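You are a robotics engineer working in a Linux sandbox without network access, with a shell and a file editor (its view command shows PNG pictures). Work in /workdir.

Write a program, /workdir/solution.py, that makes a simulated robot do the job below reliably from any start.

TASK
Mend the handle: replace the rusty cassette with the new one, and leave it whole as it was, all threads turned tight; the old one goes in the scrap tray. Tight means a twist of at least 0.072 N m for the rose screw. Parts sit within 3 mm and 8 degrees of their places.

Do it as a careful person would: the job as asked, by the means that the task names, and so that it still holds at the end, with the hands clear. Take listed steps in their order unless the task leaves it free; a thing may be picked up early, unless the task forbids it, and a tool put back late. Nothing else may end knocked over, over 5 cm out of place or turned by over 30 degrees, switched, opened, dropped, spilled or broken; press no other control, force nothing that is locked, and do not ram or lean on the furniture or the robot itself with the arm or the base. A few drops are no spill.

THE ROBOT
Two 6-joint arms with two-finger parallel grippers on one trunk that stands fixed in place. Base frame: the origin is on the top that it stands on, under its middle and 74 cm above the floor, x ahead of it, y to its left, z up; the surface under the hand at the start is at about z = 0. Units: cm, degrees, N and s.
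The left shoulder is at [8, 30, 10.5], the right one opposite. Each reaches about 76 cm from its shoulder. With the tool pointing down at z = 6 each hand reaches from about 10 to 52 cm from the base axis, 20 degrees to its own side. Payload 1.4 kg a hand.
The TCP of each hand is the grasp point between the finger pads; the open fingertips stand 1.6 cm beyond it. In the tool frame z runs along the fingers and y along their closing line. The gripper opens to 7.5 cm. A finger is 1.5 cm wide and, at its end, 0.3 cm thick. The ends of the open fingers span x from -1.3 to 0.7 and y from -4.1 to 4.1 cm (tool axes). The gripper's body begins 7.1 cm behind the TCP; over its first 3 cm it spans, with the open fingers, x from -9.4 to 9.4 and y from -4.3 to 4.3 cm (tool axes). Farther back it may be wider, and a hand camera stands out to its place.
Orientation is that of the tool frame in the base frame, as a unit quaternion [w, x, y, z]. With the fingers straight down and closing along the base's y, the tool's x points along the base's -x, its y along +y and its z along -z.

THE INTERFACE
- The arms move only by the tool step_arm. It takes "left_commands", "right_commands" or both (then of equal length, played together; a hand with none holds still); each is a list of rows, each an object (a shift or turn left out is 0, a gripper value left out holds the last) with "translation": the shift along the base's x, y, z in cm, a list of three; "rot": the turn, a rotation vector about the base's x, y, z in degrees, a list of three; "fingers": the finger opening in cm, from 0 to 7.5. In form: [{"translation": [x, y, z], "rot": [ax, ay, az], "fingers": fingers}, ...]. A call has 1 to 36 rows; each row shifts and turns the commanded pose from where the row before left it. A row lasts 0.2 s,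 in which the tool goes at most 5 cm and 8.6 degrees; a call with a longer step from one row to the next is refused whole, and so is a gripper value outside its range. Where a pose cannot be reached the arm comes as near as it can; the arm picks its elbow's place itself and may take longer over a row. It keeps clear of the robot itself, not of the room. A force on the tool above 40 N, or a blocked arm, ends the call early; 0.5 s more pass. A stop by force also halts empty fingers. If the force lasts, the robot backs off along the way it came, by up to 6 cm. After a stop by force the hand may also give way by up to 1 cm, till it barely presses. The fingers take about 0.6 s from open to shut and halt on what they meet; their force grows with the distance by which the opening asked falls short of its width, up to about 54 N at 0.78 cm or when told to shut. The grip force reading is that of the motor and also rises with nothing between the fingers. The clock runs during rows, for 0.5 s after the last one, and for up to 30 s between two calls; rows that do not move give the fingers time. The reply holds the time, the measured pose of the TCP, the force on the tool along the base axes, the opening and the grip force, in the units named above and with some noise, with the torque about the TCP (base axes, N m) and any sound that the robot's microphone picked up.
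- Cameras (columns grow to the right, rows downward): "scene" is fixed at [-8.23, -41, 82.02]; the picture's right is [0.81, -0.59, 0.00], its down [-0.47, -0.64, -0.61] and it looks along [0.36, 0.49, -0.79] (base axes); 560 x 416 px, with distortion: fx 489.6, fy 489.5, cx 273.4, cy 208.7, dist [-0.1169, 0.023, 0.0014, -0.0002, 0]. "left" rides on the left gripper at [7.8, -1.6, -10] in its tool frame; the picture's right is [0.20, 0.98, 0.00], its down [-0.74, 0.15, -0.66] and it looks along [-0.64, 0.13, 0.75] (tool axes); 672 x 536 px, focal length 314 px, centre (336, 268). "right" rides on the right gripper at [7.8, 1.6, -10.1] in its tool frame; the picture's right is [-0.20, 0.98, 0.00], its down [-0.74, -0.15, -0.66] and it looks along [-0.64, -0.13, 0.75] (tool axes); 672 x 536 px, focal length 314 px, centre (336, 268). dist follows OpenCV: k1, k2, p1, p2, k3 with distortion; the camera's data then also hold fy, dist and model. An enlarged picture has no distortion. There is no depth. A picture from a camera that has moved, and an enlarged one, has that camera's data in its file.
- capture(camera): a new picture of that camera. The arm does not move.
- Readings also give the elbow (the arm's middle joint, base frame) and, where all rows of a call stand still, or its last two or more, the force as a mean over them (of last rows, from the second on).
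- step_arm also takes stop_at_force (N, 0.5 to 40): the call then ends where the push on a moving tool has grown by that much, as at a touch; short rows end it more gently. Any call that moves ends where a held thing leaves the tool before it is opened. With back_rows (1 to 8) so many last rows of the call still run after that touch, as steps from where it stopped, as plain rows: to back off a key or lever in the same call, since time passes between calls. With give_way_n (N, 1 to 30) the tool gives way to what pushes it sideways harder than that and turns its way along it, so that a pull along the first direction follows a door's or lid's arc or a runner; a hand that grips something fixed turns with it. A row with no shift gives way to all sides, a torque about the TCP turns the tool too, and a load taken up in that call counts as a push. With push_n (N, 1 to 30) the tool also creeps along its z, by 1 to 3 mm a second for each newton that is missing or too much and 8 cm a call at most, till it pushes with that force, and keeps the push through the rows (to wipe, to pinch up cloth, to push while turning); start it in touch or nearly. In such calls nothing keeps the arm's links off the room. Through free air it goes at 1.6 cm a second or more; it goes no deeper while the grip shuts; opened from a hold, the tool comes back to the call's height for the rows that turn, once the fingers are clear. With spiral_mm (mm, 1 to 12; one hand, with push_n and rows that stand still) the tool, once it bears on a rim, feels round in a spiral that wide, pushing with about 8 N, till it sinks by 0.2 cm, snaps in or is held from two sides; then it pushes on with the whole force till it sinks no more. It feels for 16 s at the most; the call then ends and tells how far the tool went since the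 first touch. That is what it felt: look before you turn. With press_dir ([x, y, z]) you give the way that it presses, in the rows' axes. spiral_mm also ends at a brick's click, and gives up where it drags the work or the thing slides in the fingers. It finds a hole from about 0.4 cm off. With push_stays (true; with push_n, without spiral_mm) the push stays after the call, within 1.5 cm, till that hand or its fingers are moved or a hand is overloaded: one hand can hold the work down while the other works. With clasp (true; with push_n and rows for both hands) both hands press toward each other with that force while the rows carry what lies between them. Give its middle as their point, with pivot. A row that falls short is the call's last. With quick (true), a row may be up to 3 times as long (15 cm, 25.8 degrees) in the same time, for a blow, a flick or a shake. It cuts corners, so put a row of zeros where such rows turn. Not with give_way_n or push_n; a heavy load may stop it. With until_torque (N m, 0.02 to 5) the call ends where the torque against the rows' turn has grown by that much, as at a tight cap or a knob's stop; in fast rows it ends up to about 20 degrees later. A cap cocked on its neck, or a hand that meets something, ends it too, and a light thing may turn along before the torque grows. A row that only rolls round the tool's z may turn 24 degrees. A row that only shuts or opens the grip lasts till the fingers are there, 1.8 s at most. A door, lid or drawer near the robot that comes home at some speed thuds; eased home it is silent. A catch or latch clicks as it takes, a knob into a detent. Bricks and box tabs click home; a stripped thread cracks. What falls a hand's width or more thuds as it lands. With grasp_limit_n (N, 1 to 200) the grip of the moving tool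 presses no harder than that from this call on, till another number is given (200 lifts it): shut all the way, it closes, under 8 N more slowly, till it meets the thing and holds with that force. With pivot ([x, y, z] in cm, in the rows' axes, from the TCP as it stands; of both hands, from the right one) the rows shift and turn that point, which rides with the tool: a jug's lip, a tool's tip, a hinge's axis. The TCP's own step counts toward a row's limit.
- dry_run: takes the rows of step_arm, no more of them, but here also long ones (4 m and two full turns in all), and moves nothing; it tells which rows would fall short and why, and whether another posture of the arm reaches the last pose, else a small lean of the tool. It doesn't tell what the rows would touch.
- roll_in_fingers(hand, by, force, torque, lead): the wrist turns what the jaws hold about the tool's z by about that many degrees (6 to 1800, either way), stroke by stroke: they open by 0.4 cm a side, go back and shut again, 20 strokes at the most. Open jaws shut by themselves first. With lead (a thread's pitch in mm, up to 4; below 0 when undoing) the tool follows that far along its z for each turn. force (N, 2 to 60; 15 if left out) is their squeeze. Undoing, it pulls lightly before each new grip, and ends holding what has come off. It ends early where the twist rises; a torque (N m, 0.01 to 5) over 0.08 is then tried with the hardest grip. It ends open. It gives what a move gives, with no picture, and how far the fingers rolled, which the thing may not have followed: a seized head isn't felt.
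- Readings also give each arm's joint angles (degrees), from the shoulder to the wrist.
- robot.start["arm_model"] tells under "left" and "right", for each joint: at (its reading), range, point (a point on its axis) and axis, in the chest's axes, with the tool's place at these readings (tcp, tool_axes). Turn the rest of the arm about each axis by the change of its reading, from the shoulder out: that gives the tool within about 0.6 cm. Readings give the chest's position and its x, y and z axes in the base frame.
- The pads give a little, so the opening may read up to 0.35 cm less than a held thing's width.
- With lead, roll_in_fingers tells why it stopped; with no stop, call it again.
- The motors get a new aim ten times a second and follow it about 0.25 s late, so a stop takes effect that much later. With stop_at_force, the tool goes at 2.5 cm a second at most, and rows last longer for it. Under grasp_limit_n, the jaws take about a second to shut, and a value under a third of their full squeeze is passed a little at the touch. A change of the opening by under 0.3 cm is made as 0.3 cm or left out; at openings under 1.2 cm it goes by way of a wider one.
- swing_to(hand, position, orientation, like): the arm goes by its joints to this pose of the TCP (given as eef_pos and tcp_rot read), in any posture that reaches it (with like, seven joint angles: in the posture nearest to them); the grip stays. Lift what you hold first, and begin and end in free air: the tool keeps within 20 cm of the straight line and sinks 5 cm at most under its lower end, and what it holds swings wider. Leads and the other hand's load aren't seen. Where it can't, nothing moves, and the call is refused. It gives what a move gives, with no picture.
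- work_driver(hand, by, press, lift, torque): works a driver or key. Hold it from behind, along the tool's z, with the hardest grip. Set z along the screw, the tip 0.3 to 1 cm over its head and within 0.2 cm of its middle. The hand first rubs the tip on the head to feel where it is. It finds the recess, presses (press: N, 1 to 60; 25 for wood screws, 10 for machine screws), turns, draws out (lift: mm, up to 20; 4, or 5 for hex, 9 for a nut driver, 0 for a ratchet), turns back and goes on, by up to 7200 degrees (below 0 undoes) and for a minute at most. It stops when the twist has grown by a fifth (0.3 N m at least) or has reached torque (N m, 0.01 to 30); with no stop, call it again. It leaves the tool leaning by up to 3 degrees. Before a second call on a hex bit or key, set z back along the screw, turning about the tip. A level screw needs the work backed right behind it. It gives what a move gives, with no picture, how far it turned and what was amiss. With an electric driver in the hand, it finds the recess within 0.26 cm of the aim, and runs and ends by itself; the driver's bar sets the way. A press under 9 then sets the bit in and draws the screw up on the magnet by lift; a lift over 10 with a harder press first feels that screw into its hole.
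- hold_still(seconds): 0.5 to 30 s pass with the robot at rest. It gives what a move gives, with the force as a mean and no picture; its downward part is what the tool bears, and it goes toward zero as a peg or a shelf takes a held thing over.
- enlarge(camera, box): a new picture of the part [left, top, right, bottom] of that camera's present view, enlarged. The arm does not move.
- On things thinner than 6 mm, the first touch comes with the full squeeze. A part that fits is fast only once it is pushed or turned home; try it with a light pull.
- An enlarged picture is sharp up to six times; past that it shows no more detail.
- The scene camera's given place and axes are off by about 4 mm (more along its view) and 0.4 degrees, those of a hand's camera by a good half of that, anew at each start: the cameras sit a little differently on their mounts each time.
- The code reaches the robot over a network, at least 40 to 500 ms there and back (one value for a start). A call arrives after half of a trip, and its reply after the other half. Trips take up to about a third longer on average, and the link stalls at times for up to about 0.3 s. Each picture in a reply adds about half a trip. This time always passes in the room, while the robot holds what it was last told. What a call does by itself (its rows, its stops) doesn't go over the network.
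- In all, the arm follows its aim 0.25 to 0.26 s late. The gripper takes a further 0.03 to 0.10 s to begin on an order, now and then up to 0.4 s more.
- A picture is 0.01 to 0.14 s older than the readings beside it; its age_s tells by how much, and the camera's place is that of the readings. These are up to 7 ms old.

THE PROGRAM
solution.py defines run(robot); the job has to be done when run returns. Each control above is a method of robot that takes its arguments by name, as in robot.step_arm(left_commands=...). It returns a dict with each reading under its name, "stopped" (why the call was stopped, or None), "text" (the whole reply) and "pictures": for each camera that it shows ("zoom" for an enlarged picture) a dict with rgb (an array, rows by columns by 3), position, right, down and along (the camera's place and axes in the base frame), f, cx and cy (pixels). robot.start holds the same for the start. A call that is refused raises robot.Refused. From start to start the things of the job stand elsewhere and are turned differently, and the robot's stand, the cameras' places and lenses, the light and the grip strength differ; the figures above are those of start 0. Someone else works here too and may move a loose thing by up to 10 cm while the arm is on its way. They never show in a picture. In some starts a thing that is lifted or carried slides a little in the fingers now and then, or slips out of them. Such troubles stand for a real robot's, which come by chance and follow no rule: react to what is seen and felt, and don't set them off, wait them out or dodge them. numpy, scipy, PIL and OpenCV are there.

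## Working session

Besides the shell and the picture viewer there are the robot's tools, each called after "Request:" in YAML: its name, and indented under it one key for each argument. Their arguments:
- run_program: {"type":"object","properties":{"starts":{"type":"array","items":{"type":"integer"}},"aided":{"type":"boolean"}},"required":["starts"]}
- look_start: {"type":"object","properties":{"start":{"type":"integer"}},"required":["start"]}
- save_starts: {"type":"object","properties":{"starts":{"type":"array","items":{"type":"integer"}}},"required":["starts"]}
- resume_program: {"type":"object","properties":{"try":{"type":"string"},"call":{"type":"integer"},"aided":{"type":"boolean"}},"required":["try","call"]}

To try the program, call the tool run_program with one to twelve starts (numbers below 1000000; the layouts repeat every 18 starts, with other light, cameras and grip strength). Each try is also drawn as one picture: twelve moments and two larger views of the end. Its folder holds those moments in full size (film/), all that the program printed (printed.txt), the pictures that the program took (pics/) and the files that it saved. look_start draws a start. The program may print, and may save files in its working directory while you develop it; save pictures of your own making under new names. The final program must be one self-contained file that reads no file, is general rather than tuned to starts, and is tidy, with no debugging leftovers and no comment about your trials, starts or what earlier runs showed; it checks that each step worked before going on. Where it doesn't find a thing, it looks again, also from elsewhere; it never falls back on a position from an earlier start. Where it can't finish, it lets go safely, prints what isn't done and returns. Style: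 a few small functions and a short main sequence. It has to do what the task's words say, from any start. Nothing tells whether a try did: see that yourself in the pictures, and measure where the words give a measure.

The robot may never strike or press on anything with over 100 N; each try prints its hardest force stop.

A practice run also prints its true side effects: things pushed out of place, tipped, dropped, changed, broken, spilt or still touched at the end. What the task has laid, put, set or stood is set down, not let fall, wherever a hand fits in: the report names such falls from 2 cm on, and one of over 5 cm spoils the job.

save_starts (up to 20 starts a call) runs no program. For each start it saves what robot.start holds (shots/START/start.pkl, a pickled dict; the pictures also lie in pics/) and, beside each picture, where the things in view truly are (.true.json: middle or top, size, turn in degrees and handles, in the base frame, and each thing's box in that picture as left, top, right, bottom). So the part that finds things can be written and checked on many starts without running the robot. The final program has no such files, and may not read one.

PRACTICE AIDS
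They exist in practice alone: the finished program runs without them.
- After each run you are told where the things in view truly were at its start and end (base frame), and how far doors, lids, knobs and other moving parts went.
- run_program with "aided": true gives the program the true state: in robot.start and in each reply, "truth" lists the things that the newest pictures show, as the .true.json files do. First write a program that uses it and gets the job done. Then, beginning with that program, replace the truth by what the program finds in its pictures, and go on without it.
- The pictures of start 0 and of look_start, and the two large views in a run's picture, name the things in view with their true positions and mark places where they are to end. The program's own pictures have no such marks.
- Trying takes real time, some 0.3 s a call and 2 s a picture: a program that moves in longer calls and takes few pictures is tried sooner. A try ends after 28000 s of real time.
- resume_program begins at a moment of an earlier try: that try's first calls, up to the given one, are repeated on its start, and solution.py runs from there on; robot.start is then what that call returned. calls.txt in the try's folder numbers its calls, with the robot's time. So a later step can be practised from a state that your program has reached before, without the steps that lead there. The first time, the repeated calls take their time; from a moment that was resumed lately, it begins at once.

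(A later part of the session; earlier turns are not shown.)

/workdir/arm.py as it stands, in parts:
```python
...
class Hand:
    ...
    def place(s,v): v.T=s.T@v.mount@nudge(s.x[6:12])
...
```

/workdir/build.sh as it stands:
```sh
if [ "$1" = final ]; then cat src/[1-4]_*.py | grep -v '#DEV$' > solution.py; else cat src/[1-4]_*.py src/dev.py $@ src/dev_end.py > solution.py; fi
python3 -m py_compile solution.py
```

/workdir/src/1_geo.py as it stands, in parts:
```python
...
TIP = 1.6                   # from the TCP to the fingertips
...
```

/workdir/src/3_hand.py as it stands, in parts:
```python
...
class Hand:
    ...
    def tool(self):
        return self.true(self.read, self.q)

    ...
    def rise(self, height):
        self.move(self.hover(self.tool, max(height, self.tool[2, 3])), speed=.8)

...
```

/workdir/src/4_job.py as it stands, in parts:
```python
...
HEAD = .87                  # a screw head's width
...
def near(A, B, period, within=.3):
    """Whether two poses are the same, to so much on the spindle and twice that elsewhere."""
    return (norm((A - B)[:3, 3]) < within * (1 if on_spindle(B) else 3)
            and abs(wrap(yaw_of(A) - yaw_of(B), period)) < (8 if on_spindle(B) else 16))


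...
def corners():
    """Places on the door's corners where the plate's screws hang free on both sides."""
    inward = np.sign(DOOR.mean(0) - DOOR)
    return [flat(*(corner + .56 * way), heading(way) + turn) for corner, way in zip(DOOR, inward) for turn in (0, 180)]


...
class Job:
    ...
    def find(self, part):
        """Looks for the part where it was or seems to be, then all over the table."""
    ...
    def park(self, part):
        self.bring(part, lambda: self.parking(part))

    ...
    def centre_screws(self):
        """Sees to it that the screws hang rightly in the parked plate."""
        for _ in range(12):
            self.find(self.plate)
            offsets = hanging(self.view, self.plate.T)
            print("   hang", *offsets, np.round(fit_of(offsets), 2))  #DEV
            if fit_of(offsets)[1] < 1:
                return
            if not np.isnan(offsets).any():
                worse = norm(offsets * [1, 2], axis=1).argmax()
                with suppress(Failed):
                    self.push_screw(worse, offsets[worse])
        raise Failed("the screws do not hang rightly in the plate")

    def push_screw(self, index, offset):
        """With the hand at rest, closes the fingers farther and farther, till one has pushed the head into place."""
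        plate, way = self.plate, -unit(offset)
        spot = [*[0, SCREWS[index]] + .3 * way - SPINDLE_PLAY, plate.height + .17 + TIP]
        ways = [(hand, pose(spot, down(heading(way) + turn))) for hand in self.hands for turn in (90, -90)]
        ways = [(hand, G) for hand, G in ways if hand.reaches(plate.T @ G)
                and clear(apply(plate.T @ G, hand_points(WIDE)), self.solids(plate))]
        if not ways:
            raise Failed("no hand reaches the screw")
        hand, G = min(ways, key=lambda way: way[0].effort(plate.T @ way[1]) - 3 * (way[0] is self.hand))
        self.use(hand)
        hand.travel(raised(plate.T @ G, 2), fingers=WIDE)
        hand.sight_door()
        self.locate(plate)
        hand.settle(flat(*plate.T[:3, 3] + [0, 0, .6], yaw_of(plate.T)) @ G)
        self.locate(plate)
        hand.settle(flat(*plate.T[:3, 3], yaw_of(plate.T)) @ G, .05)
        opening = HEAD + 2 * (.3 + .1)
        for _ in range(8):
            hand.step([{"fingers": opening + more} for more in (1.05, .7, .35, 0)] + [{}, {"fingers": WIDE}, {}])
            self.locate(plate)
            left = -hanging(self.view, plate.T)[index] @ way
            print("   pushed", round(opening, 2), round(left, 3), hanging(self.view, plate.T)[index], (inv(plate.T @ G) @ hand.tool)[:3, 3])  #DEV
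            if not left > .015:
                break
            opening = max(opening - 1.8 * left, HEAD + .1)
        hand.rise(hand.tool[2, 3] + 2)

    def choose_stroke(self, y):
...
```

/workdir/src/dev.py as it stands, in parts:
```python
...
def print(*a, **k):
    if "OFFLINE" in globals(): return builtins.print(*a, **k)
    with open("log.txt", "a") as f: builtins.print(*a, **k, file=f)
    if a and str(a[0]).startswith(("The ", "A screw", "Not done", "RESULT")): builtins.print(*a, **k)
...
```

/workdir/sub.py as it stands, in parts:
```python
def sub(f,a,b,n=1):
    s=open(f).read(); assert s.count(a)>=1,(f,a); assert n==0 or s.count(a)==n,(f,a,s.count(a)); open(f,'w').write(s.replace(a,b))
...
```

View /workdir/tmp/a.png

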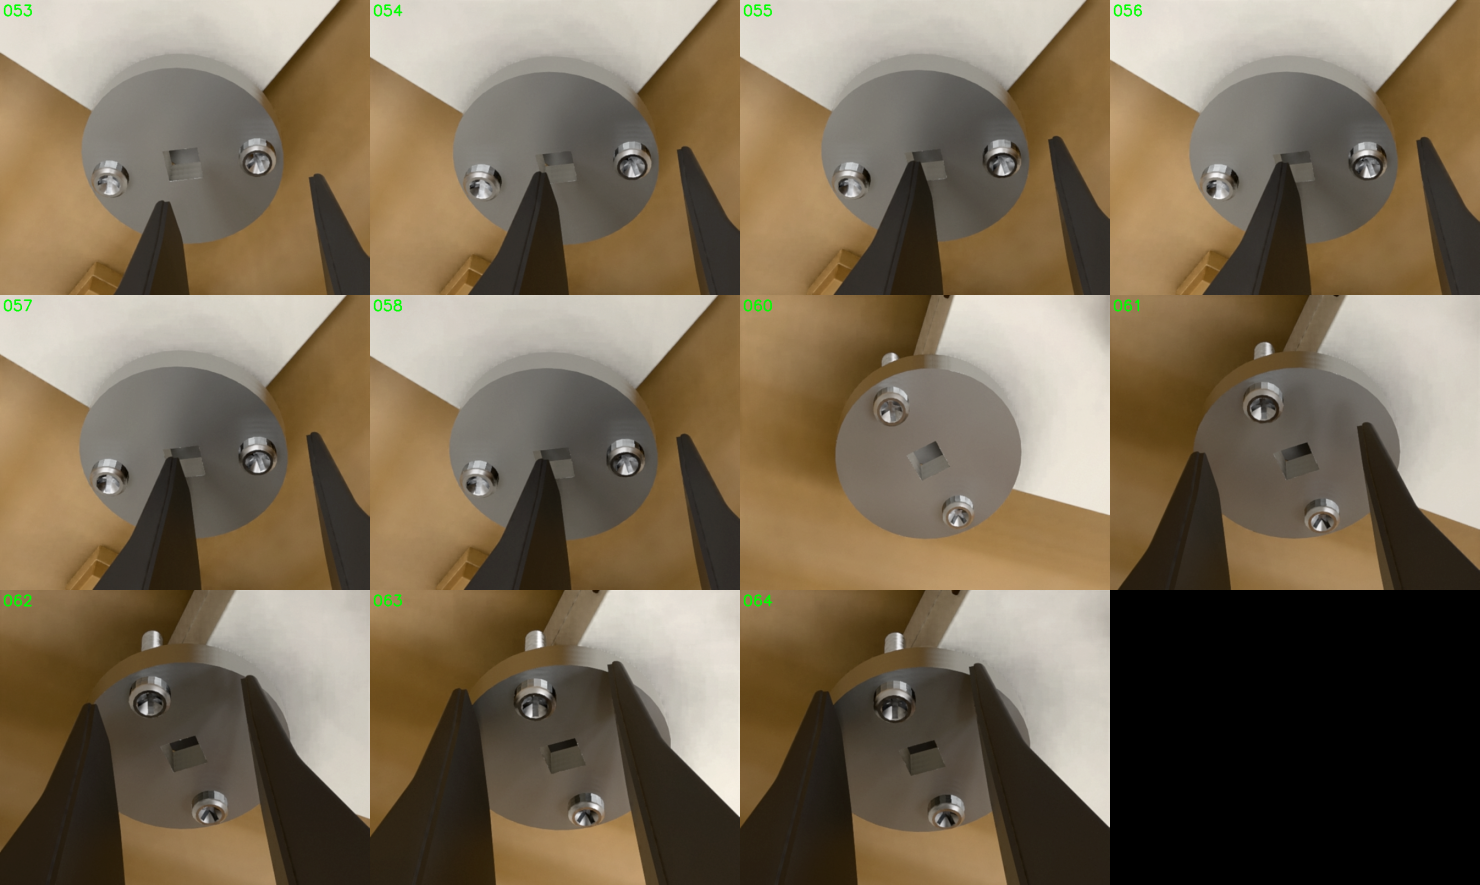

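```bash
cd /workdir; python3 - <<'E'
import glob,re,numpy as np
Z=[]
for f in glob.glob('runs/09[13]_*/log.txt')+glob.glob('runs/08[5-9]_*/log.txt'):
    L=open(f).read().split('\n')
    z=[float(re.findall(r'-?\d+\.\d*',l)[-1]) for i,l in enumerate(L) if l.startswith('   touch') and not any(x.startswith('   touch') for x in L[i+1:i+3])]
    Z+=z
Z=np.array(Z); print(len(Z),np.percentile(Z,[0,5,25,50,75,95,100]))
E
for s in 254 258; do echo == $s; done; awk '/^REAL/{f=1} f' runs/093_start254/log.txt | sed -n 1,16p | cut -c1-170;  grep -n -B12 -A6 "stopped on its way" runs/093_start258/log.txt | cut -c1-200 | head -50
```

```text
111 [6.87 6.94 6.98 7.02 7.05 7.12 7.2 ]
== 254
== 258
REAL
   door right 3 of 3 0.4 [ 0.01  0.01 -0.  ] [-0.03  0.03 -0.  ]
   see plate [-6.35 14.9   3.69] -43 -> [ 0.    0.   -0.01] [-0.  0.  0.] 0.92 | err [-0.1 -0.1  0.2] 0 
   hang [-0.08  0.07] [-0.02  0.09] [-1.07  1.65]
   door right 3 of 3 2.3 [ 0.05  0.06 -0.02] [-0.18  0.02  0.18]
   see plate [-6.35 14.9   3.68] -43 -> [ 0.06  0.04 -0.06] [0.  0.1 0.4] 0.87 | err [ 0.  -0.1  0.1] 1 
   see plate [-6.29 14.94  3.62] -42 -> [-0.08  0.09  0.01] [ 0. -0. -0.] 0.85 | err [-0.1  0.   0.1] 1 
   see plate [-6.37 15.03  3.63] -42 -> [-0.01 -0.05  0.01] [-1.4  0.1  0.3] 0.82 | err [ 0.  -0.   0.2] -0 
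   pushed 1.67 -0.005 [0.04 0.  ] [ 0.01 -0.12  0.07]
   door right 3 of 3 1.0 [ 0.02 -0.05 -0.  ] [-0.19 -0.03 -0.01]
   see plate [-6.38 14.98  3.64] -42 -> None 0.82 | err None [([25.4, -6.6, 2.4], -137.0, 64)]
   see plate [0.  0.  4.5] 0 -> None 0.82 | err None [([25.4, -6.6, 2.4], -137.0, 64)]
   see plate [-4.7   1.65  3.5 ] -42 -> None 0.82 | err None [([25.4, -6.6, 2.4], -137.0, 64)]
   see plate [-7.15 15.65  0.  ] -42 -> None 0.82 | err None [([25.4, -6.6, 2.4], -137.0, 64)]
   see plate [-7.15  4.1   0.  ] -42 -> None 0.82 | err None [([25.4, -6.6, 2.4], -137.0, 64)]
   door left 2 of 2 0.6 [ 0.25  0.15 -0.02] [ 0.36 -0.03 -0.01]
250-   see plate [-0.04  0.17  4.49] -0 -> [ 0.13 -0.14 -0.01] [-0.1 -0.1  0. ] 0.89 | err [ 0.1  0.  -0. ] -0 
251-   lowered [ 1.   0.4 -1. ] [-0.1   0.08  0.05] [0.17 0.06 0.02]
252-   gripped 4.81 [ 0.24 -0.02  1.06] [0.02 0.04 0.01]
253-   see plate [0.06 0.06 4.47] 0 -> [ 0.01 -0.02  0.03] [-0.  -0.3  0. ] 0.77 | err [ 0.1  0.  -0. ] 0 
254-   turn 4 read [-0.35 -0.33 -0.02] bend [-0.04 -0.06  0.02 -0.12 -0.02 -0.09] turn [ 0.64 -0.98 -0.04] [-1.   0.3 -1.4]
255-   turn 4 read [-0.35 -0.35 -0.04] bend [-0.03 -0.07  0.01 -0.11 -0.01 -0.13] turn [ 0.24 -0.32 -0.12] [ 0.2 -0.1  0.2]
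256-   turn 4 read [-0.39 -0.33 -0.06] bend [-0.02 -0.09  0.02 -0.21  0.   -0.12] turn [-0.02  0.22 -0.13] [0.5 0.2 1.1]
257-   turn 4 read [-0.39 -0.32 -0.06] bend [-0.02 -0.09  0.02 -0.22  0.   -0.12] turn [-0.01  0.22 -0.13] [ 0.5  0.7 -0.9]
258-lift           [([0.0, 0.0, 4.0], 0, 3.5, 90.0), ([0.0, 0.0, 5.1], 0, 4.6, -90.0), ([0.0, 1.8, 4.7], 0, 3.3, 54.0), ([0.0, -1.8, 4.7], 0, 3.3, -153.0)] [ 0.5  0.7 -0.9]
259-   lifted 4.81 [ 0.5 -0.3 -2.1] [-0.    0.01  0.2 ]
260-   to [ 6.44 -5.44  3.5 ] -45 yaw -45 877.2 call 503
261-   stop: stopped in row 6 (right hand): the held thing left the tool; the commanded pose  [ 4.43 -3.47 13.44]
262:The plate: the right hand was stopped on its way.
263-   door right 4 of 4 0.5 [ 0.01 -0.03 -0.03] [-0.1  -0.01 -0.03]
264-   see plate [0.08 0.03 4.49] -0 -> None 0.77 | err None [([46.1, -10.9, 0.4], -21.0, 0)]
265-   see plate [0.  0.  4.5] 0 -> None 0.77 | err None [([46.1, -10.9, 0.4], -21.0, 0)]
266-   see plate [13.15 -3.6   0.  ] -0 -> [-0.05  0.27 -0.03] [  0.    0.1 -20.8] 0.73 | err [-0.   0.1 -0. ] -90 
267-PLAN plate right yaw 24 lean 14 886.9 call 514
268-   door NOT SEEN right 1
```

```bash
cd /workdir; cat > t41.py <<'E'
import glob,re,sys,numpy as np
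num=lambda s:[float(x) for x in re.findall(r'-?\d+\.?\d*',s)]
for f in sorted(glob.glob(f'runs/{sys.argv[1]}_*/log.txt')):
    L=open(f).read().split('\n'); seq=[]; out=[]
    for i,l in enumerate(L):
        if l.startswith('   see plate') and 'None 0' not in l.split('->')[1][:8]:
            try: a=num(l.split('->')[0]); b=num(l.split('->')[1]); pl=np.array(a[:3])+b[:3]
            except: continue
        if l.startswith('   pushed'):
            n=num(l); 
            if n[0]==1.67: seq=[]; out.append(seq)
            seq.append((n[0],n[1],np.hypot(n[4],n[5]),pl[2],pl[2]+2.57-n[6]))
    print(f[5:17],' | '.join(f"z{np.mean([x[3] for x in s]):.2f} t{np.mean([x[4] for x in s]):.2f} d{max(x[2] for x in s):.2f} n{len(s)} l{s[-1][1]:.2f}" for s in out[:6]))
E
python3 t41.py 093
```

```text
093_start250 z3.58 t6.12 d0.06 n2 l0.01 | z3.59 t6.17 d0.09 n4 l-0.00 | z3.57 t6.15 d0.06 n4 l-0.03 | z3.55 t6.06 d0.04 n2 l-0.02
093_start251 z3.52 t6.01 d0.04 n3 l-0.02 | z3.45 t6.04 d0.06 n5 l-0.01 | z3.49 t6.02 d0.10 n1 l-0.04 | z3.44 t6.08 d0.05 n1 l-0.02
093_start252 z3.51 t6.08 d0.04 n2 l0.01 | z3.45 t6.04 d0.05 n3 l0.01
093_start253 z3.56 t6.17 d0.21 n4 l-0.02 | z3.52 t6.11 d0.10 n3 l-0.01 | z3.54 t6.11 d0.07 n1 l-0.11 | z3.54 t6.06 d0.39 n3 l-0.04 | z3.53 t6.07 d0.11 n3 l-0.01 | z3.52 t6.08 d0.06 n3 l0.01
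093_start254 z3.65 t6.15 d0.34 n1 l-0.09 | z3.70 t6.23 d0.14 n2 l0.00 | z3.67 t6.24 d0.46 n1 l0.00 | z3.64 t6.14 d0.12 n1 l-0.01
093_start255 z3.46 t6.05 d0.10 n2 l0.01 | z3.49 t6.05 d0.04 n3 l0.01 | z3.51 t6.07 d0.12 n2 l-0.01 | z3.51 t6.02 d0.07 n1 l-0.04 | z3.46 t6.00 d0.23 n6 l0.01 | z3.46 t6.01 d0.18 n2 l0.01
093_start256 z3.53 t6.05 d0.08 n3 l-0.04 | z3.49 t6.04 d0.08 n2 l0.00 | z3.59 t6.14 d0.07 n4 l0.01 | z3.53 t6.10 d0.04 n1 l-0.07 | z3.53 t6.09 d0.10 n1 l0.00 | z3.55 t6.09 d0.06 n3 l0.00
093_start257 z3.33 t5.91 d0.06 n4 l-0.01 | z3.35 t5.88 d0.16 n5 l0.01 | z3.34 t6.01 d0.07 n4 l-0.04 | z3.39 t5.90 d1.05 n8 l0.27 | z3.41 t6.02 d0.47 n8 l0.21 | z3.42 t6.05 d0.58 n8 l0.24
093_start258 z3.49 t6.08 d0.09 n3 l0.00 | z3.48 t6.06 d0.04 n1 l-0.04 | z3.48 t5.98 d0.23 n8 l0.05 | z3.48 t5.99 d0.06 n2 l-0.05
093_start259 z3.39 t5.92 d0.09 n5 l-0.01 | z3.43 t5.96 d0.31 n1 l-0.07 | z3.46 t6.02 d0.09 n3 l-0.00
093_start260 z3.47 t6.01 d0.41 n5 l-0.02 | z3.58 t6.14 d0.18 n4 l-0.03 | z3.45 t6.01 d0.61 n3 l-0.13 | z3.47 t6.06 d0.22 n8 l0.05 | z3.50 t6.10 d0.41 n1 l-0.00 | z3.48 t6.06 d0.46 n7 l-0.01
093_start261 z3.60 t6.17 d0.12 n5 l-0.01 | z3.60 t6.11 d0.05 n3 l-0.01
```

```bash
cd /workdir; cat sub.py; cp -r src src_bak11; python3 - <<'E'
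from sub import *
sub(J,'''        for _ in range(12):
            self.find(self.plate)
''','''        gap = .3
        for _ in range(12):
            self.find(self.plate)
''')
sub(J,'''            if not np.isnan(offsets).any():
                worse = norm(offsets * [1, 2], axis=1).argmax()
                with suppress(Failed):
                    self.push_screw(worse, offsets[worse])
''','''            if not any(near(self.plate.T, corner, 180, .13) for corner in corners()):
                self.park(self.plate)
            elif not np.isnan(offsets).any():
                worse = norm(offsets * [1, 2], axis=1).argmax()
                with suppress(Failed):
                    gap = self.push_screw(worse, offsets[worse], gap)
''')
sub(J,'''    def push_screw(self, index, offset):
        """With the hand at rest, closes the fingers farther and farther, till one has pushed the head into place."""
''','''    def push_screw(self, index, offset, gap):
        """Closes the fingers farther and farther, so high over the plate, till one has pushed the head into place.

        Gives the gap for the next time: more if they dragged the plate, and less if they missed the head."""
''')
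sub(J,"plate.height + .17 + TIP]","plate.height + gap + TIP]")
sub(J,'''        opening = HEAD + 2 * (.3 + .1)
''','''        opening, before = HEAD + 2 * (.3 + .1), plate.T
''')
sub(J,'''            if not left > .015:
                break
            opening = max(opening - 1.8 * left, HEAD + .1)
        hand.rise(hand.tool[2, 3] + 2)
''','''            dragged = norm((plate.T - before)[:2, 3]) > .16
            if dragged or not left > .015:
                break
            opening = max(opening - 1.8 * left, HEAD + .1)
        hand.rise(hand.tool[2, 3] + 2)
        return gap + .07 * dragged - .07 * (opening == HEAD + .1 and left > norm(offset) / 2 and not dragged)
''')
E
sh build.sh; cat src/1_geo.py | sed -n 1,50p
```

```text
def sub(f,a,b,n=1):
    s=open(f).read(); assert s.count(a)>=1,(f,a); assert n==0 or s.count(a)==n,(f,a,s.count(a)); open(f,'w').write(s.replace(a,b))
G='src/1_geo.py'; V='src/2_see.py'; H='src/3_hand.py'; J='src/4_job.py'; S='src/2_shape.py'
"""Replace the rusty spring cassette of a door handle.

Lever and cover are pulled off, the screws are undone with the fingertips and travel in the rose
plate, the cassettes are swapped, and all is put back. Units are cm, degrees and N. Poses are 4x4
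matrices in the door's frame: the base's axes, with the origin on the table under the spindle.
"""
from contextlib import suppress
from dataclasses import dataclass
from itertools import chain, groupby, islice

import cv2
import numpy as np
from numpy.linalg import inv, norm
from scipy import ndimage
from scipy.optimize import least_squares
from scipy.spatial.transform import Rotation

DOOR_TOP, PLATE_TOP, SPINDLE_TOP = 3.5, 5.3, 8.5
DOOR = np.array([[-7, -6, DOOR_TOP], [7, -6, DOOR_TOP], [7, 15, DOOR_TOP], [-7, 15, DOOR_TOP]])
SCREWS = (1.8, -1.8)        # their places along y
PITCH, THREAD = .08, 6.6    # a screw's rise a turn, and its turns from tight to loose
TIGHT_TOP, LOOSE_TOP = 5.7, 6.2   # the height of a screw's top
TIP = 1.6                   # from the TCP to the fingertips
TIGHT = 0.072               # N m


class Failed(Exception):
    """A step did not work."""


class Stuck(Failed):
    """A part does not come off."""


class Askew(Exception):
    """The plate's screws do not meet their threads."""


# ---------------------------------------------------------------- geometry

def rot(vector):
    return cv2.Rodrigues(np.radians(np.asarray(vector, float)))[0]


def rotvec(R):
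    return np.degrees(cv2.Rodrigues(R)[0].ravel())


def pose(p=(0, 0, 0), R=np.eye(3)):
    T = np.eye(4)
```

Request:
run_program:
  starts: [262,263,264,265,266,267,268,269,270,271,272,273]

```text
start 262: the program ran to its end; ended at 1063 s after 574 calls; force stops 0; side effects: none; picture: runs/094_start262/film.png
truly, at the start (base frame, cm): new cassette middle [16.9, -7.6, 0.5], turned 165.0 degrees; rose cover middle [33.0, -12.5, 4.8], turned -90.0 degrees; door lever middle [33.0, -7.6, 8.1], turned -90.0 degrees; handle scrap top [43.0, 19.4, 0.4], turned -69.0 degrees; scrap tray middle [43.0, 19.4, 1.1], turned -69.0 degrees; cross screwdriver middle [26.5, 20.7, 1.5], turned -103.0 degrees; door handle leaflet middle [64.8, -12.9, 13.3], turned -83.0 degrees
truly, at the end (base frame, cm): rose cover middle [33.0, -12.5, 4.8], turned -90.0 degrees; door lever middle [33.0, -7.6, 8.1], turned -90.0 degrees; rusty cassette middle [42.1, 19.8, 0.9], turned -60.0 degrees; handle scrap top [43.0, 19.4, 0.4], turned -69.0 degrees; cross screwdriver middle [26.5, 20.7, 1.5], turned -103.0 degrees; scrap tray middle [43.0, 19.4, 1.1], turned -69.0 degrees
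RESULT ended 1062.6

start 263: the program ran to its end; ended at 982 s after 517 calls; force stops 0; side effects: none; picture: runs/094_start263/film.png
truly, at the start (base frame, cm): new cassette middle [18.8, -15.7, 0.5], turned 123.0 degrees; rose cover middle [28.0, -2.5, 4.8], turned -90.0 degrees; door lever middle [28.0, 2.4, 8.1], turned -90.0 degrees; handle scrap top [36.3, 30.4, 0.4], turned -90.0 degrees; scrap tray middle [36.3, 30.4, 1.1], turned -90.0 degrees; cross screwdriver middle [20.8, 21.8, 1.5], turned -56.0 degrees; door handle leaflet middle [60.0, -3.4, 13.3], turned -94.0 degrees
truly, at the end (base frame, cm): new cassette middle [28.0, -2.5, 4.0], turned 90.0 degrees; rose plate middle [28.0, -2.5, 4.9], turned 88.0 degrees; rose screw middle [28.0, -4.3, 4.3], turned -100.0 degrees; rose screw middle [28.0, -0.7, 4.3], turned 95.0 degrees; rose cover middle [28.0, -2.5, 4.8], turned -90.0 degrees; door lever middle [28.0, 2.4, 8.1], turned -90.0 degrees; rusty cassette middle [35.0, 30.5, 0.9], turned -90.0 degrees; handle scrap top [36.3, 30.4, 0.4], turned -90.0 degrees; scrap tray middle [36.3, 30.4, 1.1], turned -90.0 degrees; cross screwdriver middle [20.8, 21.8, 1.5], turned -56.0 degrees
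RESULT ended 981.8

start 264: the program ran to its end; ended at 1144 s after 526 calls; force stops 0; side effects: none; picture: runs/094_start264/film.png
truly, at the start (base frame, cm): new cassette middle [32.7, -25.4, 0.5], turned -123.0 degrees; rose cover middle [23.0, -22.5, 4.8], turned -90.0 degrees; door lever middle [23.0, -17.6, 8.1], turned -90.0 degrees; handle scrap top [33.5, 0.7, 0.4], turned -90.0 degrees; door handle leaflet middle [57.0, -5.0, 13.3], turned -84.0 degrees; scrap tray middle [33.5, 0.7, 1.1], turned -90.0 degrees; cross screwdriver middle [15.1, 4.8, 1.5], turned -84.0 degrees
truly, at the end (base frame, cm): new cassette middle [23.0, -22.5, 4.0], turned -90.0 degrees; rose cover middle [23.0, -22.5, 4.8], turned -90.0 degrees; door lever middle [23.0, -17.6, 8.1], turned -90.0 degrees; rusty cassette middle [32.9, -0.1, 0.9], turned -60.0 degrees; handle scrap top [33.5, 0.7, 0.4], turned -90.0 degrees; cross screwdriver middle [15.1, 4.8, 1.5], turned -84.0 degrees
The lever: the right hand was stopped on its way.
RESULT ended 1143.5

start 265: the program ran to its end; ended at 1054 s after 549 calls; force stops 0; side effects: none; picture: runs/094_start265/film.png
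truly, at the start (base frame, cm): new cassette middle [19.1, -21.5, 0.5], turned -31.0 degrees; rose cover middle [33.0, -17.5, 4.8], turned -90.0 degrees; door lever middle [33.0, -12.6, 8.1], turned -90.0 degrees; handle scrap top [41.1, 14.9, 0.4], turned -70.0 degrees; scrap tray middle [41.1, 14.9, 1.1], turned -70.0 degrees; cross screwdriver middle [25.4, 8.9, 1.5], turned -102.0 degrees; door handle leaflet middle [64.3, -5.1, 13.3], turned -91.0 degrees
truly, at the end (base frame, cm): rose cover middle [33.0, -17.5, 4.8], turned -90.0 degrees; door lever middle [33.0, -12.6, 8.1], turned -90.0 degrees; rusty cassette middle [41.0, 14.5, 0.9], turned -60.0 degrees; handle scrap top [41.1, 14.9, 0.4], turned -70.0 degrees; scrap tray middle [41.1, 14.9, 1.1], turned -70.0 degrees; cross screwdriver middle [25.4, 8.9, 1.5], turned -102.0 degrees
RESULT ended 1053.5

start 266: the program ran to its end; ended at 1392 s after 766 calls; force stops 0; side effects: none; picture: runs/094_start266/film.png
truly, at the start (base frame, cm): new cassette middle [28.7, -20.9, 0.5], turned 159.0 degrees; rose cover middle [33.0, -7.5, 4.8], turned -90.0 degrees; door lever middle [33.0, -2.6, 8.1], turned -90.0 degrees; handle scrap top [45.5, 25.9, 0.4], turned -67.0 degrees; scrap tray middle [45.5, 25.9, 1.1], turned -67.0 degrees; cross screwdriver middle [31.9, 19.5, 1.5], turned -93.0 degrees; door handle leaflet middle [67.8, 1.9, 13.3], turned -96.0 degrees
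truly, at the end (base frame, cm): new cassette middle [33.0, -7.5, 4.0], turned 90.0 degrees; rose plate middle [33.0, -7.5, 4.9], turned -90.0 degrees; rose screw middle [33.0, -5.7, 4.3], turned 44.0 degrees; rose screw middle [33.0, -9.3, 4.3], turned -120.0 degrees; rose cover middle [33.0, -7.5, 4.8], turned -90.0 degrees; door lever middle [33.0, -2.6, 8.1], turned -91.0 degrees; cross screwdriver middle [31.9, 19.5, 1.5], turned -93.0 degrees; scrap tray middle [45.6, 26.3, 1.1], turned -67.0 degrees
The plate: it has slipped out of the fingers.
The plate: its screws do not hang right.
The plate: its screws do not hang right.
RESULT ended 1391.8

start 267: the program ran to its end; ended at 1106 s after 514 calls; force stops 0; side effects: none; picture: runs/094_start267/film.png
truly, at the start (base frame, cm): new cassette middle [33.9, -24.7, 0.5], turned -72.0 degrees; rose cover middle [28.0, -2.5, 4.8], turned -90.0 degrees; door lever middle [28.0, 2.4, 8.1], turned -90.0 degrees; handle scrap top [41.0, 29.5, 0.4], turned -63.0 degrees; scrap tray middle [41.0, 29.5, 1.1], turned -63.0 degrees; cross screwdriver middle [21.2, 32.2, 1.5], turned -122.0 degrees; door handle leaflet middle [57.2, -4.7, 13.3], turned -95.0 degrees
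truly, at the end (base frame, cm): new cassette middle [28.0, -2.5, 4.0], turned -90.0 degrees; rose plate middle [28.0, -2.5, 4.9], turned -90.0 degrees; rose screw middle [28.0, -0.7, 4.3], turned 32.0 degrees; rose cover middle [28.0, -2.5, 4.8], turned -90.0 degrees; door lever middle [28.0, 2.4, 8.1], turned -90.0 degrees; cross screwdriver middle [21.2, 32.2, 1.5], turned -122.0 degrees; scrap tray middle [41.0, 29.5, 1.1], turned -63.0 degrees
RESULT ended 1105.5

start 268: the program ran to its end; ended at 1192 s after 572 calls; force stops 0; side effects: none; picture: runs/094_start268/film.png
truly, at the start (base frame, cm): new cassette middle [38.4, -22.4, 0.5], turned 113.0 degrees; rose cover middle [33.0, 2.5, 4.8], turned -90.0 degrees; door lever middle [33.0, 7.4, 8.1], turned -90.0 degrees; handle scrap top [49.2, 31.5, 0.4], turned -104.0 degrees; scrap tray middle [49.2, 31.5, 1.1], turned -104.0 degrees; cross screwdriver middle [20.4, 26.7, 1.5], turned -63.0 degrees; door handle leaflet middle [60.8, -1.0, 13.3], turned -98.0 degrees
truly, at the end (base frame, cm): rose plate middle [33.0, 2.5, 4.9], turned 90.0 degrees; rose cover middle [33.0, 2.5, 4.8], turned -90.0 degrees; door lever middle [33.0, 7.4, 8.1], turned -90.0 degrees; cross screwdriver middle [20.4, 26.7, 1.5], turned -63.0 degrees; scrap tray middle [49.2, 31.5, 1.1], turned -104.0 degrees
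RESULT ended 1191.7

start 269: the program ran to its end; ended at 1159 s after 598 calls; force stops 0; side effects: none; picture: runs/094_start269/film.png
truly, at the start (base frame, cm): new cassette middle [27.1, -38.9, 0.5], turned 119.0 degrees; rose cover middle [33.0, -17.5, 4.8], turned -90.0 degrees; door lever middle [33.0, -12.6, 8.1], turned -90.0 degrees; handle scrap top [50.7, 11.6, 0.4], turned -58.0 degrees; door handle leaflet middle [61.9, -22.7, 13.3], turned -106.0 degrees; scrap tray middle [50.7, 11.6, 1.1], turned -58.0 degrees; cross screwdriver middle [22.3, 1.5, 1.5], turned -106.0 degrees
truly, at the end (base frame, cm): rose cover middle [33.0, -17.5, 4.8], turned -90.0 degrees; door lever middle [33.0, -12.6, 8.1], turned -90.0 degrees; rusty cassette middle [49.7, 11.9, 0.9], turned -60.0 degrees; handle scrap top [50.7, 11.6, 0.4], turned -58.0 degrees; door handle leaflet middle [61.9, -22.7, 13.3], turned -106.0 degrees
RESULT ended 1158.6

start 270: the program ran to its end; ended at 1163 s after 626 calls; force stops 0; side effects: none; picture: runs/094_start270/film.png
truly, at the start (base frame, cm): new cassette middle [25.3, -23.7, 0.5], turned 161.0 degrees; rose cover middle [23.0, -12.5, 4.8], turned -90.0 degrees; door lever middle [23.0, -7.6, 8.1], turned -90.0 degrees; handle scrap top [33.6, 15.8, 0.4], turned -76.0 degrees; scrap tray middle [33.6, 15.8, 1.1], turned -76.0 degrees; door handle leaflet middle [54.1, 4.1, 13.3], turned -96.0 degrees; cross screwdriver middle [12.7, 7.0, 1.5], turned -109.0 degrees
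truly, at the end (base frame, cm): new cassette middle [23.0, -12.5, 4.0], turned -90.0 degrees; rose plate middle [23.0, -12.5, 4.9], turned -93.0 degrees; rose screw middle [23.0, -10.7, 4.3], turned 6.0 degrees; rose screw middle [23.0, -14.3, 4.3], turned -126.0 degrees; rose cover middle [23.0, -12.5, 4.8], turned -90.0 degrees; door lever middle [23.1, -7.6, 8.1], turned -91.0 degrees; rusty cassette middle [32.9, 16.4, 0.9], turned -60.0 degrees; handle scrap top [33.6, 15.8, 0.4], turned -76.0 degrees; scrap tray middle [33.6, 15.8, 1.1], turned -76.0 degrees; cross screwdriver middle [12.7, 7.0, 1.5], turned -109.0 degrees
The plate: it has slipped out of the fingers.
RESULT ended 1163.3

start 271: the program ran to its end; ended at 865 s after 534 calls; force stops 0; side effects: none; picture: runs/094_start271/film.png
truly, at the start (base frame, cm): new cassette middle [22.5, -20.5, 0.5], turned 69.0 degrees; rose cover middle [28.0, -2.5, 4.8], turned -90.0 degrees; door lever middle [28.0, 2.4, 8.1], turned -90.0 degrees; handle scrap top [38.5, 27.8, 0.4], turned -76.0 degrees; scrap tray middle [38.5, 27.8, 1.1], turned -76.0 degrees; cross screwdriver middle [19.6, 22.6, 1.5], turned -113.0 degrees; door handle leaflet middle [57.5, -4.6, 13.3], turned -97.0 degrees
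truly, at the end (base frame, cm): new cassette middle [28.0, -2.5, 4.0], turned 90.0 degrees; rose plate middle [21.7, 12.0, 3.9], turned -135.0 degrees; rose screw middle [25.4, 9.0, 3.8], turned -74.0 degrees; rose screw middle [31.2, 4.4, 5.0], turned 160.0 degrees; rose cover middle [24.1, 4.5, 4.8], turned -90.0 degrees; door lever middle [22.5, -5.6, 2.8], turned -90.0 degrees; rusty cassette middle [37.3, 28.0, 0.9], turned 0.0 degrees; handle scrap top [38.5, 28.0, 0.4], turned -76.0 degrees; scrap tray middle [38.5, 28.0, 1.1], turned -76.0 degrees; cross screwdriver middle [19.6, 22.6, 1.5], turned -113.0 degrees
The plate: the left hand was stopped on its way.
The rusty cassette: the tray has moved.
Not done, as the screws do not hang rightly in the plate: fit the plate, tighten the first screw, tighten the second screw, press on the cover, press on the lever.
RESULT ended 865.1

start 272: the program ran to its end; ended at 1058 s after 555 calls; force stops 0; side effects: none; picture: runs/094_start272/film.png
truly, at the start (base frame, cm): new cassette middle [36.4, -33.1, 0.5], turned 167.0 degrees; rose cover middle [33.0, -22.5, 4.8], turned -90.0 degrees; door lever middle [33.0, -17.6, 8.1], turned -90.0 degrees; handle scrap top [49.9, 2.8, 0.4], turned -82.0 degrees; cross screwdriver middle [32.1, 7.4, 1.5], turned -118.0 degrees; door handle leaflet middle [67.3, -19.7, 13.3], turned -91.0 degrees; scrap tray middle [49.9, 2.8, 1.1], turned -82.0 degrees
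truly, at the end (base frame, cm): new cassette middle [33.0, -22.5, 4.0], turned -90.0 degrees; rose cover middle [33.0, -22.5, 4.8], turned -90.0 degrees; door lever middle [33.1, -17.6, 8.1], turned -91.0 degrees; rusty cassette middle [49.6, 2.4, 0.9], turned -60.0 degrees; handle scrap top [49.9, 2.8, 0.4], turned -82.0 degrees; cross screwdriver middle [32.1, 7.4, 1.5], turned -118.0 degrees
RESULT ended 1057.6

start 273: the program ran to its end; ended at 1201 s after 644 calls; force stops 0; side effects: none; picture: runs/094_start273/film.png
truly, at the start (base frame, cm): new cassette middle [31.5, -44.4, 0.5], turned -88.0 degrees; rose cover middle [23.0, -17.5, 4.8], turned -90.0 degrees; door lever middle [23.0, -12.6, 8.1], turned -90.0 degrees; handle scrap top [31.2, 17.5, 0.4], turned -98.0 degrees; scrap tray middle [31.2, 17.5, 1.1], turned -98.0 degrees; door handle leaflet middle [53.7, -8.4, 13.3], turned -101.0 degrees; cross screwdriver middle [11.0, 10.6, 1.5], turned -94.0 degrees
truly, at the end (base frame, cm): rose cover middle [23.0, -17.5, 4.8], turned -90.0 degrees; door lever middle [23.1, -12.6, 8.1], turned -91.0 degrees; rusty cassette middle [30.6, 17.9, 0.9], turned -60.0 degrees; handle scrap top [31.2, 17.5, 0.4], turned -98.0 degrees; scrap tray middle [31.2, 17.5, 1.1], turned -98.0 degrees; cross screwdriver middle [11.0, 10.6, 1.5], turned -94.0 degrees
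RESULT ended 1200.7
```

```bash
cd /workdir; grep -n -B8 -A12 "stopped on its way" runs/094_start271/log.txt | cut -c1-190 | head -40; echo; grep -E "^(The |Not|   hang|   pushed|   own|=== )" runs/094_start266/log.txt | cut -c1-120 | sed -n 8,60p
```

```text
110-   turn 2 read [-0.26 -0.25 -0.06] bend [ 0.01 -0.06  0.03 -0.15  0.01 -0.  ] turn [ 0.18 -0.34 -0.02] [-1.5  0.5 -1.9]
111-   turn 2 read [-0.26 -0.25 -0.07] bend [ 0.   -0.06  0.04 -0.14  0.01  0.  ] turn [ 0.17 -0.34 -0.03] [-0.9 -0.6  0.7]
112-   turn 2 read [-0.28 -0.29 -0.12] bend [ 0.01 -0.04  0.02 -0.12  0.01  0.02] turn [-0.25  0.07  0.07] [ 0.6 -0.8  0.3]
113-   turn 2 read [-0.28 -0.29 -0.12] bend [ 0.01 -0.04  0.02 -0.12  0.01  0.02] turn [-0.25  0.07  0.07] [-0.2 -0.8  0.3]
114-   turn 2 read [-0.25 -0.27 -0.17] bend [ 0.   -0.04  0.03 -0.1  -0.02 -0.04] turn [-0.03  0.13  0.01] [-0.9 -1.7  0.4]
115-   lifted 4.88 [ 0.6 -0.1 -0.1] [-0.08  0.09  0.22]
116-   to [-6.44 14.44  3.5 ] -225 yaw -30 459.7 call 230
117-   stop: stopped in row 11 (left hand): the held thing left the tool; the commanded pose  [-1.79  9.26 13.51]
118:The plate: the left hand was stopped on its way.
119-   door left 4 of 4 0.7 [0.   0.02 0.06] [ 0.01 -0.05  0.05]
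120-   see plate [-0.04  0.03  4.58] 0 -> None 0.71 | err None []
121-   see plate [0.  0.  4.5] 0 -> None 0.71 | err None []
122-   see plate [4.05 8.65 3.5 ] 0 -> [-0.28 -0.08  0.32] [ -6.    1.1 -16.2] 0.96 | err None 
123-PLAN plate left yaw -31 lean 0 469.6 call 241
124-   door left 4 of 4 2.9 [ 0.07 -0.09  0.14] [-0.2  -0.01 -0.16]
125-   see plate [3.77 8.57 3.82] -16 -> [ 0.01  0.01 -0.02] [-0.1  0.1 -0.6] 0.93 | err None 
126-   lowered [ 0.3 -0.8  0.6] [ 0.16 -0.05  0.1 ] [ 0.02  0.12 -0.12]
127-   gripped 4.88 [-0.15  0.2   0.4 ] [ 0.01 -0.03 -0.01]
128-   lifted 4.88 [ 0.6 -0.8 -0.3] [-0.07 -0.04  0.05]
129-   to [-6.44 14.44  3.5 ] -45 yaw -60 484.3 call 251
130-   door left 3 of 3 0.4 [0.03 0.   0.04] [-0.06 -0.08  0.08]

=== STEP 9 bring after call 312 t 595.3
=== STEP 10 bring after call 335 t 636.4
=== STEP 11 mount_plate after call 356 t 674.3
   hang [ 0.29 -0.03] [0.27 0.06] [0.27 6.11]
   pushed 1.67 0.152 [0.15 0.02] [0.03 0.02 0.02]
   pushed 1.4 0.187 [ 0.19 -0.01] [-0.06  0.25  0.03]
   pushed 1.06 -0.147 [-0.14 -0.05] [0.03 0.01 0.02]
   hang [ 0.29 -0.03] [-0.15 -0.03] [6.89 1.72]
   pushed 1.67 0.061 [ 0.06 -0.01] [-0.1  -0.06  0.02]
   pushed 1.56 0.054 [ 0.05 -0.02] [-0.1  -0.05  0.02]
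   pushed 1.46 -0.013 [-0.01 -0.02] [-0.09 -0.04  0.02]
   hang [ 0.   -0.01] [-0.16 -0.03] [2.53 2.05]
   pushed 1.67 0.027 [-0.02 -0.02] [-0.08 -0.04 -0.  ]
   pushed 1.62 0.003 [ 0.   -0.02] [-0.08 -0.04 -0.01]
   hang [-0.01 -0.01] [ 0.02 -0.01] [-0.38  0.21]
   own [-0.04  0.03] [-0.02 -0.03] yaw -0.3 amiss 1.29
The plate: its screws do not hang right.
   hang [-0.01  0.07] [0.   0.02] [-0.14  1.11]
   pushed 1.67 0.059 [0.   0.06] [-0.04  0.09  0.11]
   pushed 1.56 0.052 [0.   0.05] [-0.04  0.1   0.1 ]
   pushed 1.47 0.059 [0.   0.06] [-0.03  0.1   0.1 ]
   pushed 1.36 0.059 [0.01 0.06] [-0.04  0.09  0.11]
   pushed 1.26 0.034 [0.01 0.03] [-0.04  0.09  0.11]
   pushed 1.2 -0.024 [ 0.01 -0.02] [-0.04  0.09  0.11]
   hang [ 0.01 -0.02] [-0.01  0.02] [0.27 0.91]
   own [-0.05 -0.09] [-0.03 -0.03] yaw -0.3 amiss 1.29
The plate: its screws do not hang right.
   hang [-0.01 -0.05] [-0.02  0.  ] [0.25 1.11]
   pushed 1.67 -0.035 [0.   0.04] [-0.07  0.09  0.05]
   hang [0.   0.04] [-0.02  0.01] [0.4  0.73]
   own [-0.05 -0.02] [-0.05 -0.06] yaw 0.0 amiss 0.73
   own [-0.04 -0.02] [-0.05 -0.06] yaw 0.1 amiss 0.73
=== STEP 12 tries after call 574 t 983.5
=== STEP 13 tries after call 632 t 1125.8
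=== STEP 14 bring after call 721 t 1323.0
=== STEP 15 bring after call 742 t 1352.8
```

View /workdir/runs/094_start271/film.png

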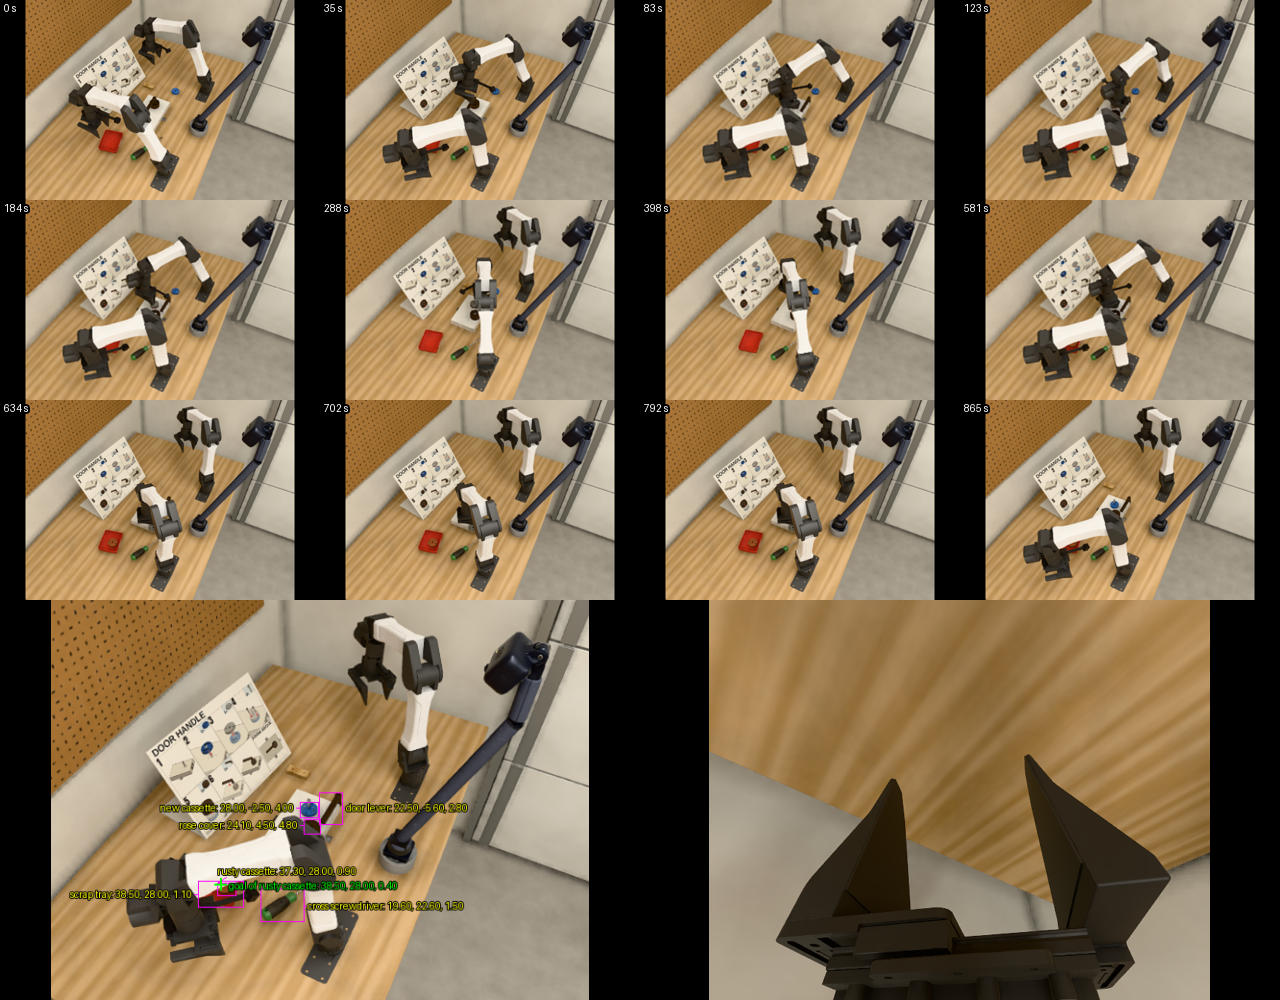

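```bash
cd /workdir; python3 - <<'E'
import glob,re,collections
seen={}
for f in sorted(glob.glob('runs/*/log.txt')):
    run=f.split('/')[1]; L=open(f).read().split('\n'); step=None; plan=None; picks=0
    for i,l in enumerate(L):
        if l.startswith('=== STEP'): step=l.split()[2]
        if l.startswith('PLAN'): plan=l.split()[1]; picks+=1; ph='lift'
        if l.startswith('   to '): ph='carry'
        if 'left the tool' in l:
            print(run,'step',step,plan,'pick',picks,ph,re.search(r'row \d+',l)[0],l[l.rindex('['):])
E
grep -B6 -A3 "slipped out" runs/094_start266/log.txt runs/094_start270/log.txt -h | cut -c1-170
```

```text
028_start2 step 19 plate pick 16 carry row 6 [ 0.06 -0.03 10.12]
028_start6 step 17 plate pick 13 carry row 2 [2.78 0.21 6.37]
035_start118 step 12 plate pick 6 carry row 3 [-0.24  2.01  7.4 ]
035_start123 step 4 lever pick 1 carry row 8 [-5.71 -7.8   8.03]
038_start122 step 6 cover pick 2 carry row 6 [-0.11  1.66  7.46]
054_start200 step 9 rusty pick 5 carry row 13 [16.7  25.53 12.02]
054_start200 step 9 rusty pick 6 lift row 5 [15.55 24.25  4.85]
054_start202 step 10 new pick 5 carry row 4 [-13.63  -4.02  13.48]
054_start202 step 10 new pick 6 carry row 5 [-12.04  -2.7   13.5 ]
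054_start205 step 11 plate pick 10 lift row 1 [ 0.09 -0.03 10.74]
054_start205 step 11 plate pick 11 lift row 5 [0.01 0.05 7.36]
054_start205 step 11 plate pick 12 lift row 9 [-0.87 -1.38  8.  ]
054_start207 step 6 plate pick 3 lift row 6 [-0.31  0.21 10.99]
054_start207 step 14 plate pick 11 lift row 6 [-0.    0.06 10.77]
054_start209 step 9 rusty pick 4 lift row 6 [-0.08 -0.03  9.49]
054_start209 step 16 plate pick 17 carry row 12 [-0.02  1.74  7.44]
055_start202 step 18 cover pick 12 lift row 5 [-3.86  7.    8.87]
058_start213 step 5 cover pick 2 lift row 6 [-0.02 -0.06  9.87]
058_start215 step 6 plate pick 3 carry row 4 [0.43 0.12 8.35]
058_start220 step 6 cover pick 2 carry row 6 [ 0.14 -1.66  7.74]
058_start220 step 6 plate pick 3 carry row 1 [2.04 2.94 7.22]
058_start221 step 6 cover pick 2 carry row 7 [-0.06  1.89  7.48]
060_start225 step 10 new pick 5 carry row 4 [-2.01 -9.34 13.34]
060_start226 step 6 cover pick 2 carry row 6 [-0.06  2.01  7.48]
060_start227 step 18 plate pick 19 carry row 2 [0.   1.59 7.38]
060_start230 step 16 plate pick 11 carry row 4 [-2.66 -2.03 13.52]
060_start231 step 19 plate pick 13 carry row 6 [ 0.04 -1.84  7.56]
060_start233 step 20 cover pick 21 carry row 4 [-2.21  4.34 13.44]
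060_start235 step 6 cover pick 2 carry row 7 [-0.09  1.53  7.67]
085_start236 step 6 plate pick 3 carry row 4 [-2.8   6.9  13.57]
086_start237 step 8 plate pick 1 lift row 3 [0.23 0.13 9.16]
091_start242 step 6 plate pick 3 lift row 3 [0.49 0.22 8.  ]
091_start242 step 9 rusty pick 6 carry row 6 [ 3.76 15.82 13.5 ]
091_start245 step 16 plate pick 10 carry row 6 [-0.16  1.61  7.32]
091_start249 step 11 plate pick 8 carry row 2 [-0.    0.04 11.4 ]
093_start252 step 12 plate pick 9 carry row 6 [0.02 1.52 7.55]
093_start256 step 11 plate pick 12 lift row 3 [-6.33 -5.39  7.52]
093_start258 step 11 plate pick 7 carry row 6 [ 4.43 -3.47 13.44]
094_start266 step 6 plate pick 3 lift row 5 [-0.21 -0.33 10.77]
094_start270 step 6 plate pick 3 lift row 3 [0.19 0.05 9.84]
094_start271 step 6 plate pick 3 carry row 11 [-1.79  9.26 13.51]
   turn 4 read [-0.37 -0.34 -0.17] bend [ 0.01 -0.07 -0.01 -0.12  0.04 -0.08] turn [ 0.2   0.1  -0.11] [ 0.6 -0.8 -0.3]
   turn 4 read [-0.37 -0.35 -0.17] bend [ 0.01 -0.07 -0.01 -0.12  0.04 -0.08] turn [ 0.31  0.15 -0.2 ] [ 0.3 -0.2  1. ]
   turn 4 read [-0.3  -0.41 -0.2 ] bend [-0.06 -0.01 -0.02 -0.1   0.01  0.06] turn [0.02 0.4  0.01] [ 0.1  0.6 -0.3]
   turn 4 read [-0.34 -0.36 -0.1 ] bend [-0.01 -0.04 -0.01 -0.15 -0.01  0.03] turn [-0.14  0.34  0.03] [ 0.1 -0.4 -0.1]
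   stop: stopped in row 5 (right hand): the held thing left the tool; the commanded pose  [-0.21 -0.33 10.77]
   lifted 0.74 [ 0.   0.3 -1.4] [ 0.02 -0.08  0.11]
The plate: it has slipped out of the fingers.
   door right 3 of 3 0.1 [ 0.01 -0.   -0.  ] [-0.03 -0.03 -0.03]
   see plate [0.   0.01 4.51] -0 -> [0.03 0.03 0.01] [ 0. -0. -0.] 0.81 | err None 
PLAN plate right yaw 45 lean 14 554.8 call 285
--
   see plate [-0.02  0.02  4.48] 0 -> [0.01 0.04 0.03] [ 0.  -0.3  0. ] 0.74 | err None 
   turn 4 read [-0.36 -0.3  -0.11] bend [ 0.03 -0.12  0.03 -0.1  -0.07 -0.2 ] turn [ 0.88 -0.79 -0.25] [-0.7 -2.7 -0.7]
   turn 4 read [-0.29 -0.37 -0.03] bend [-0.05 -0.03  0.02 -0.19 -0.04  0.1 ] turn [ 0.3  -0.23 -0.32] [-0.7 -1.2  0.3]
   turn 4 read [-0.29 -0.39 -0.03] bend [-0.04 -0.05  0.02 -0.18 -0.04  0.14] turn [ 0.01  0.2  -0.11] [-0.6  0.4 -0.3]
   stop: stopped in row 3 (right hand): the held thing left the tool; the commanded pose  [0.19 0.05 9.84]
   lifted 0.91 [-0.8  0.6  0.2] [-0.19 -0.02  0.96]
The plate: it has slipped out of the fingers.
   door right 3 of 3 1.1 [ 0.   -0.02 -0.04] [-0.08 -0.   -0.07]
   see plate [-0.    0.02  4.51] -0 -> [ 0.06 -0.   -0.02] [ 0.1 -0.1 -0. ] 0.82 | err None 
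PLAN plate right yaw 45 lean 0 517.3 call 257
```

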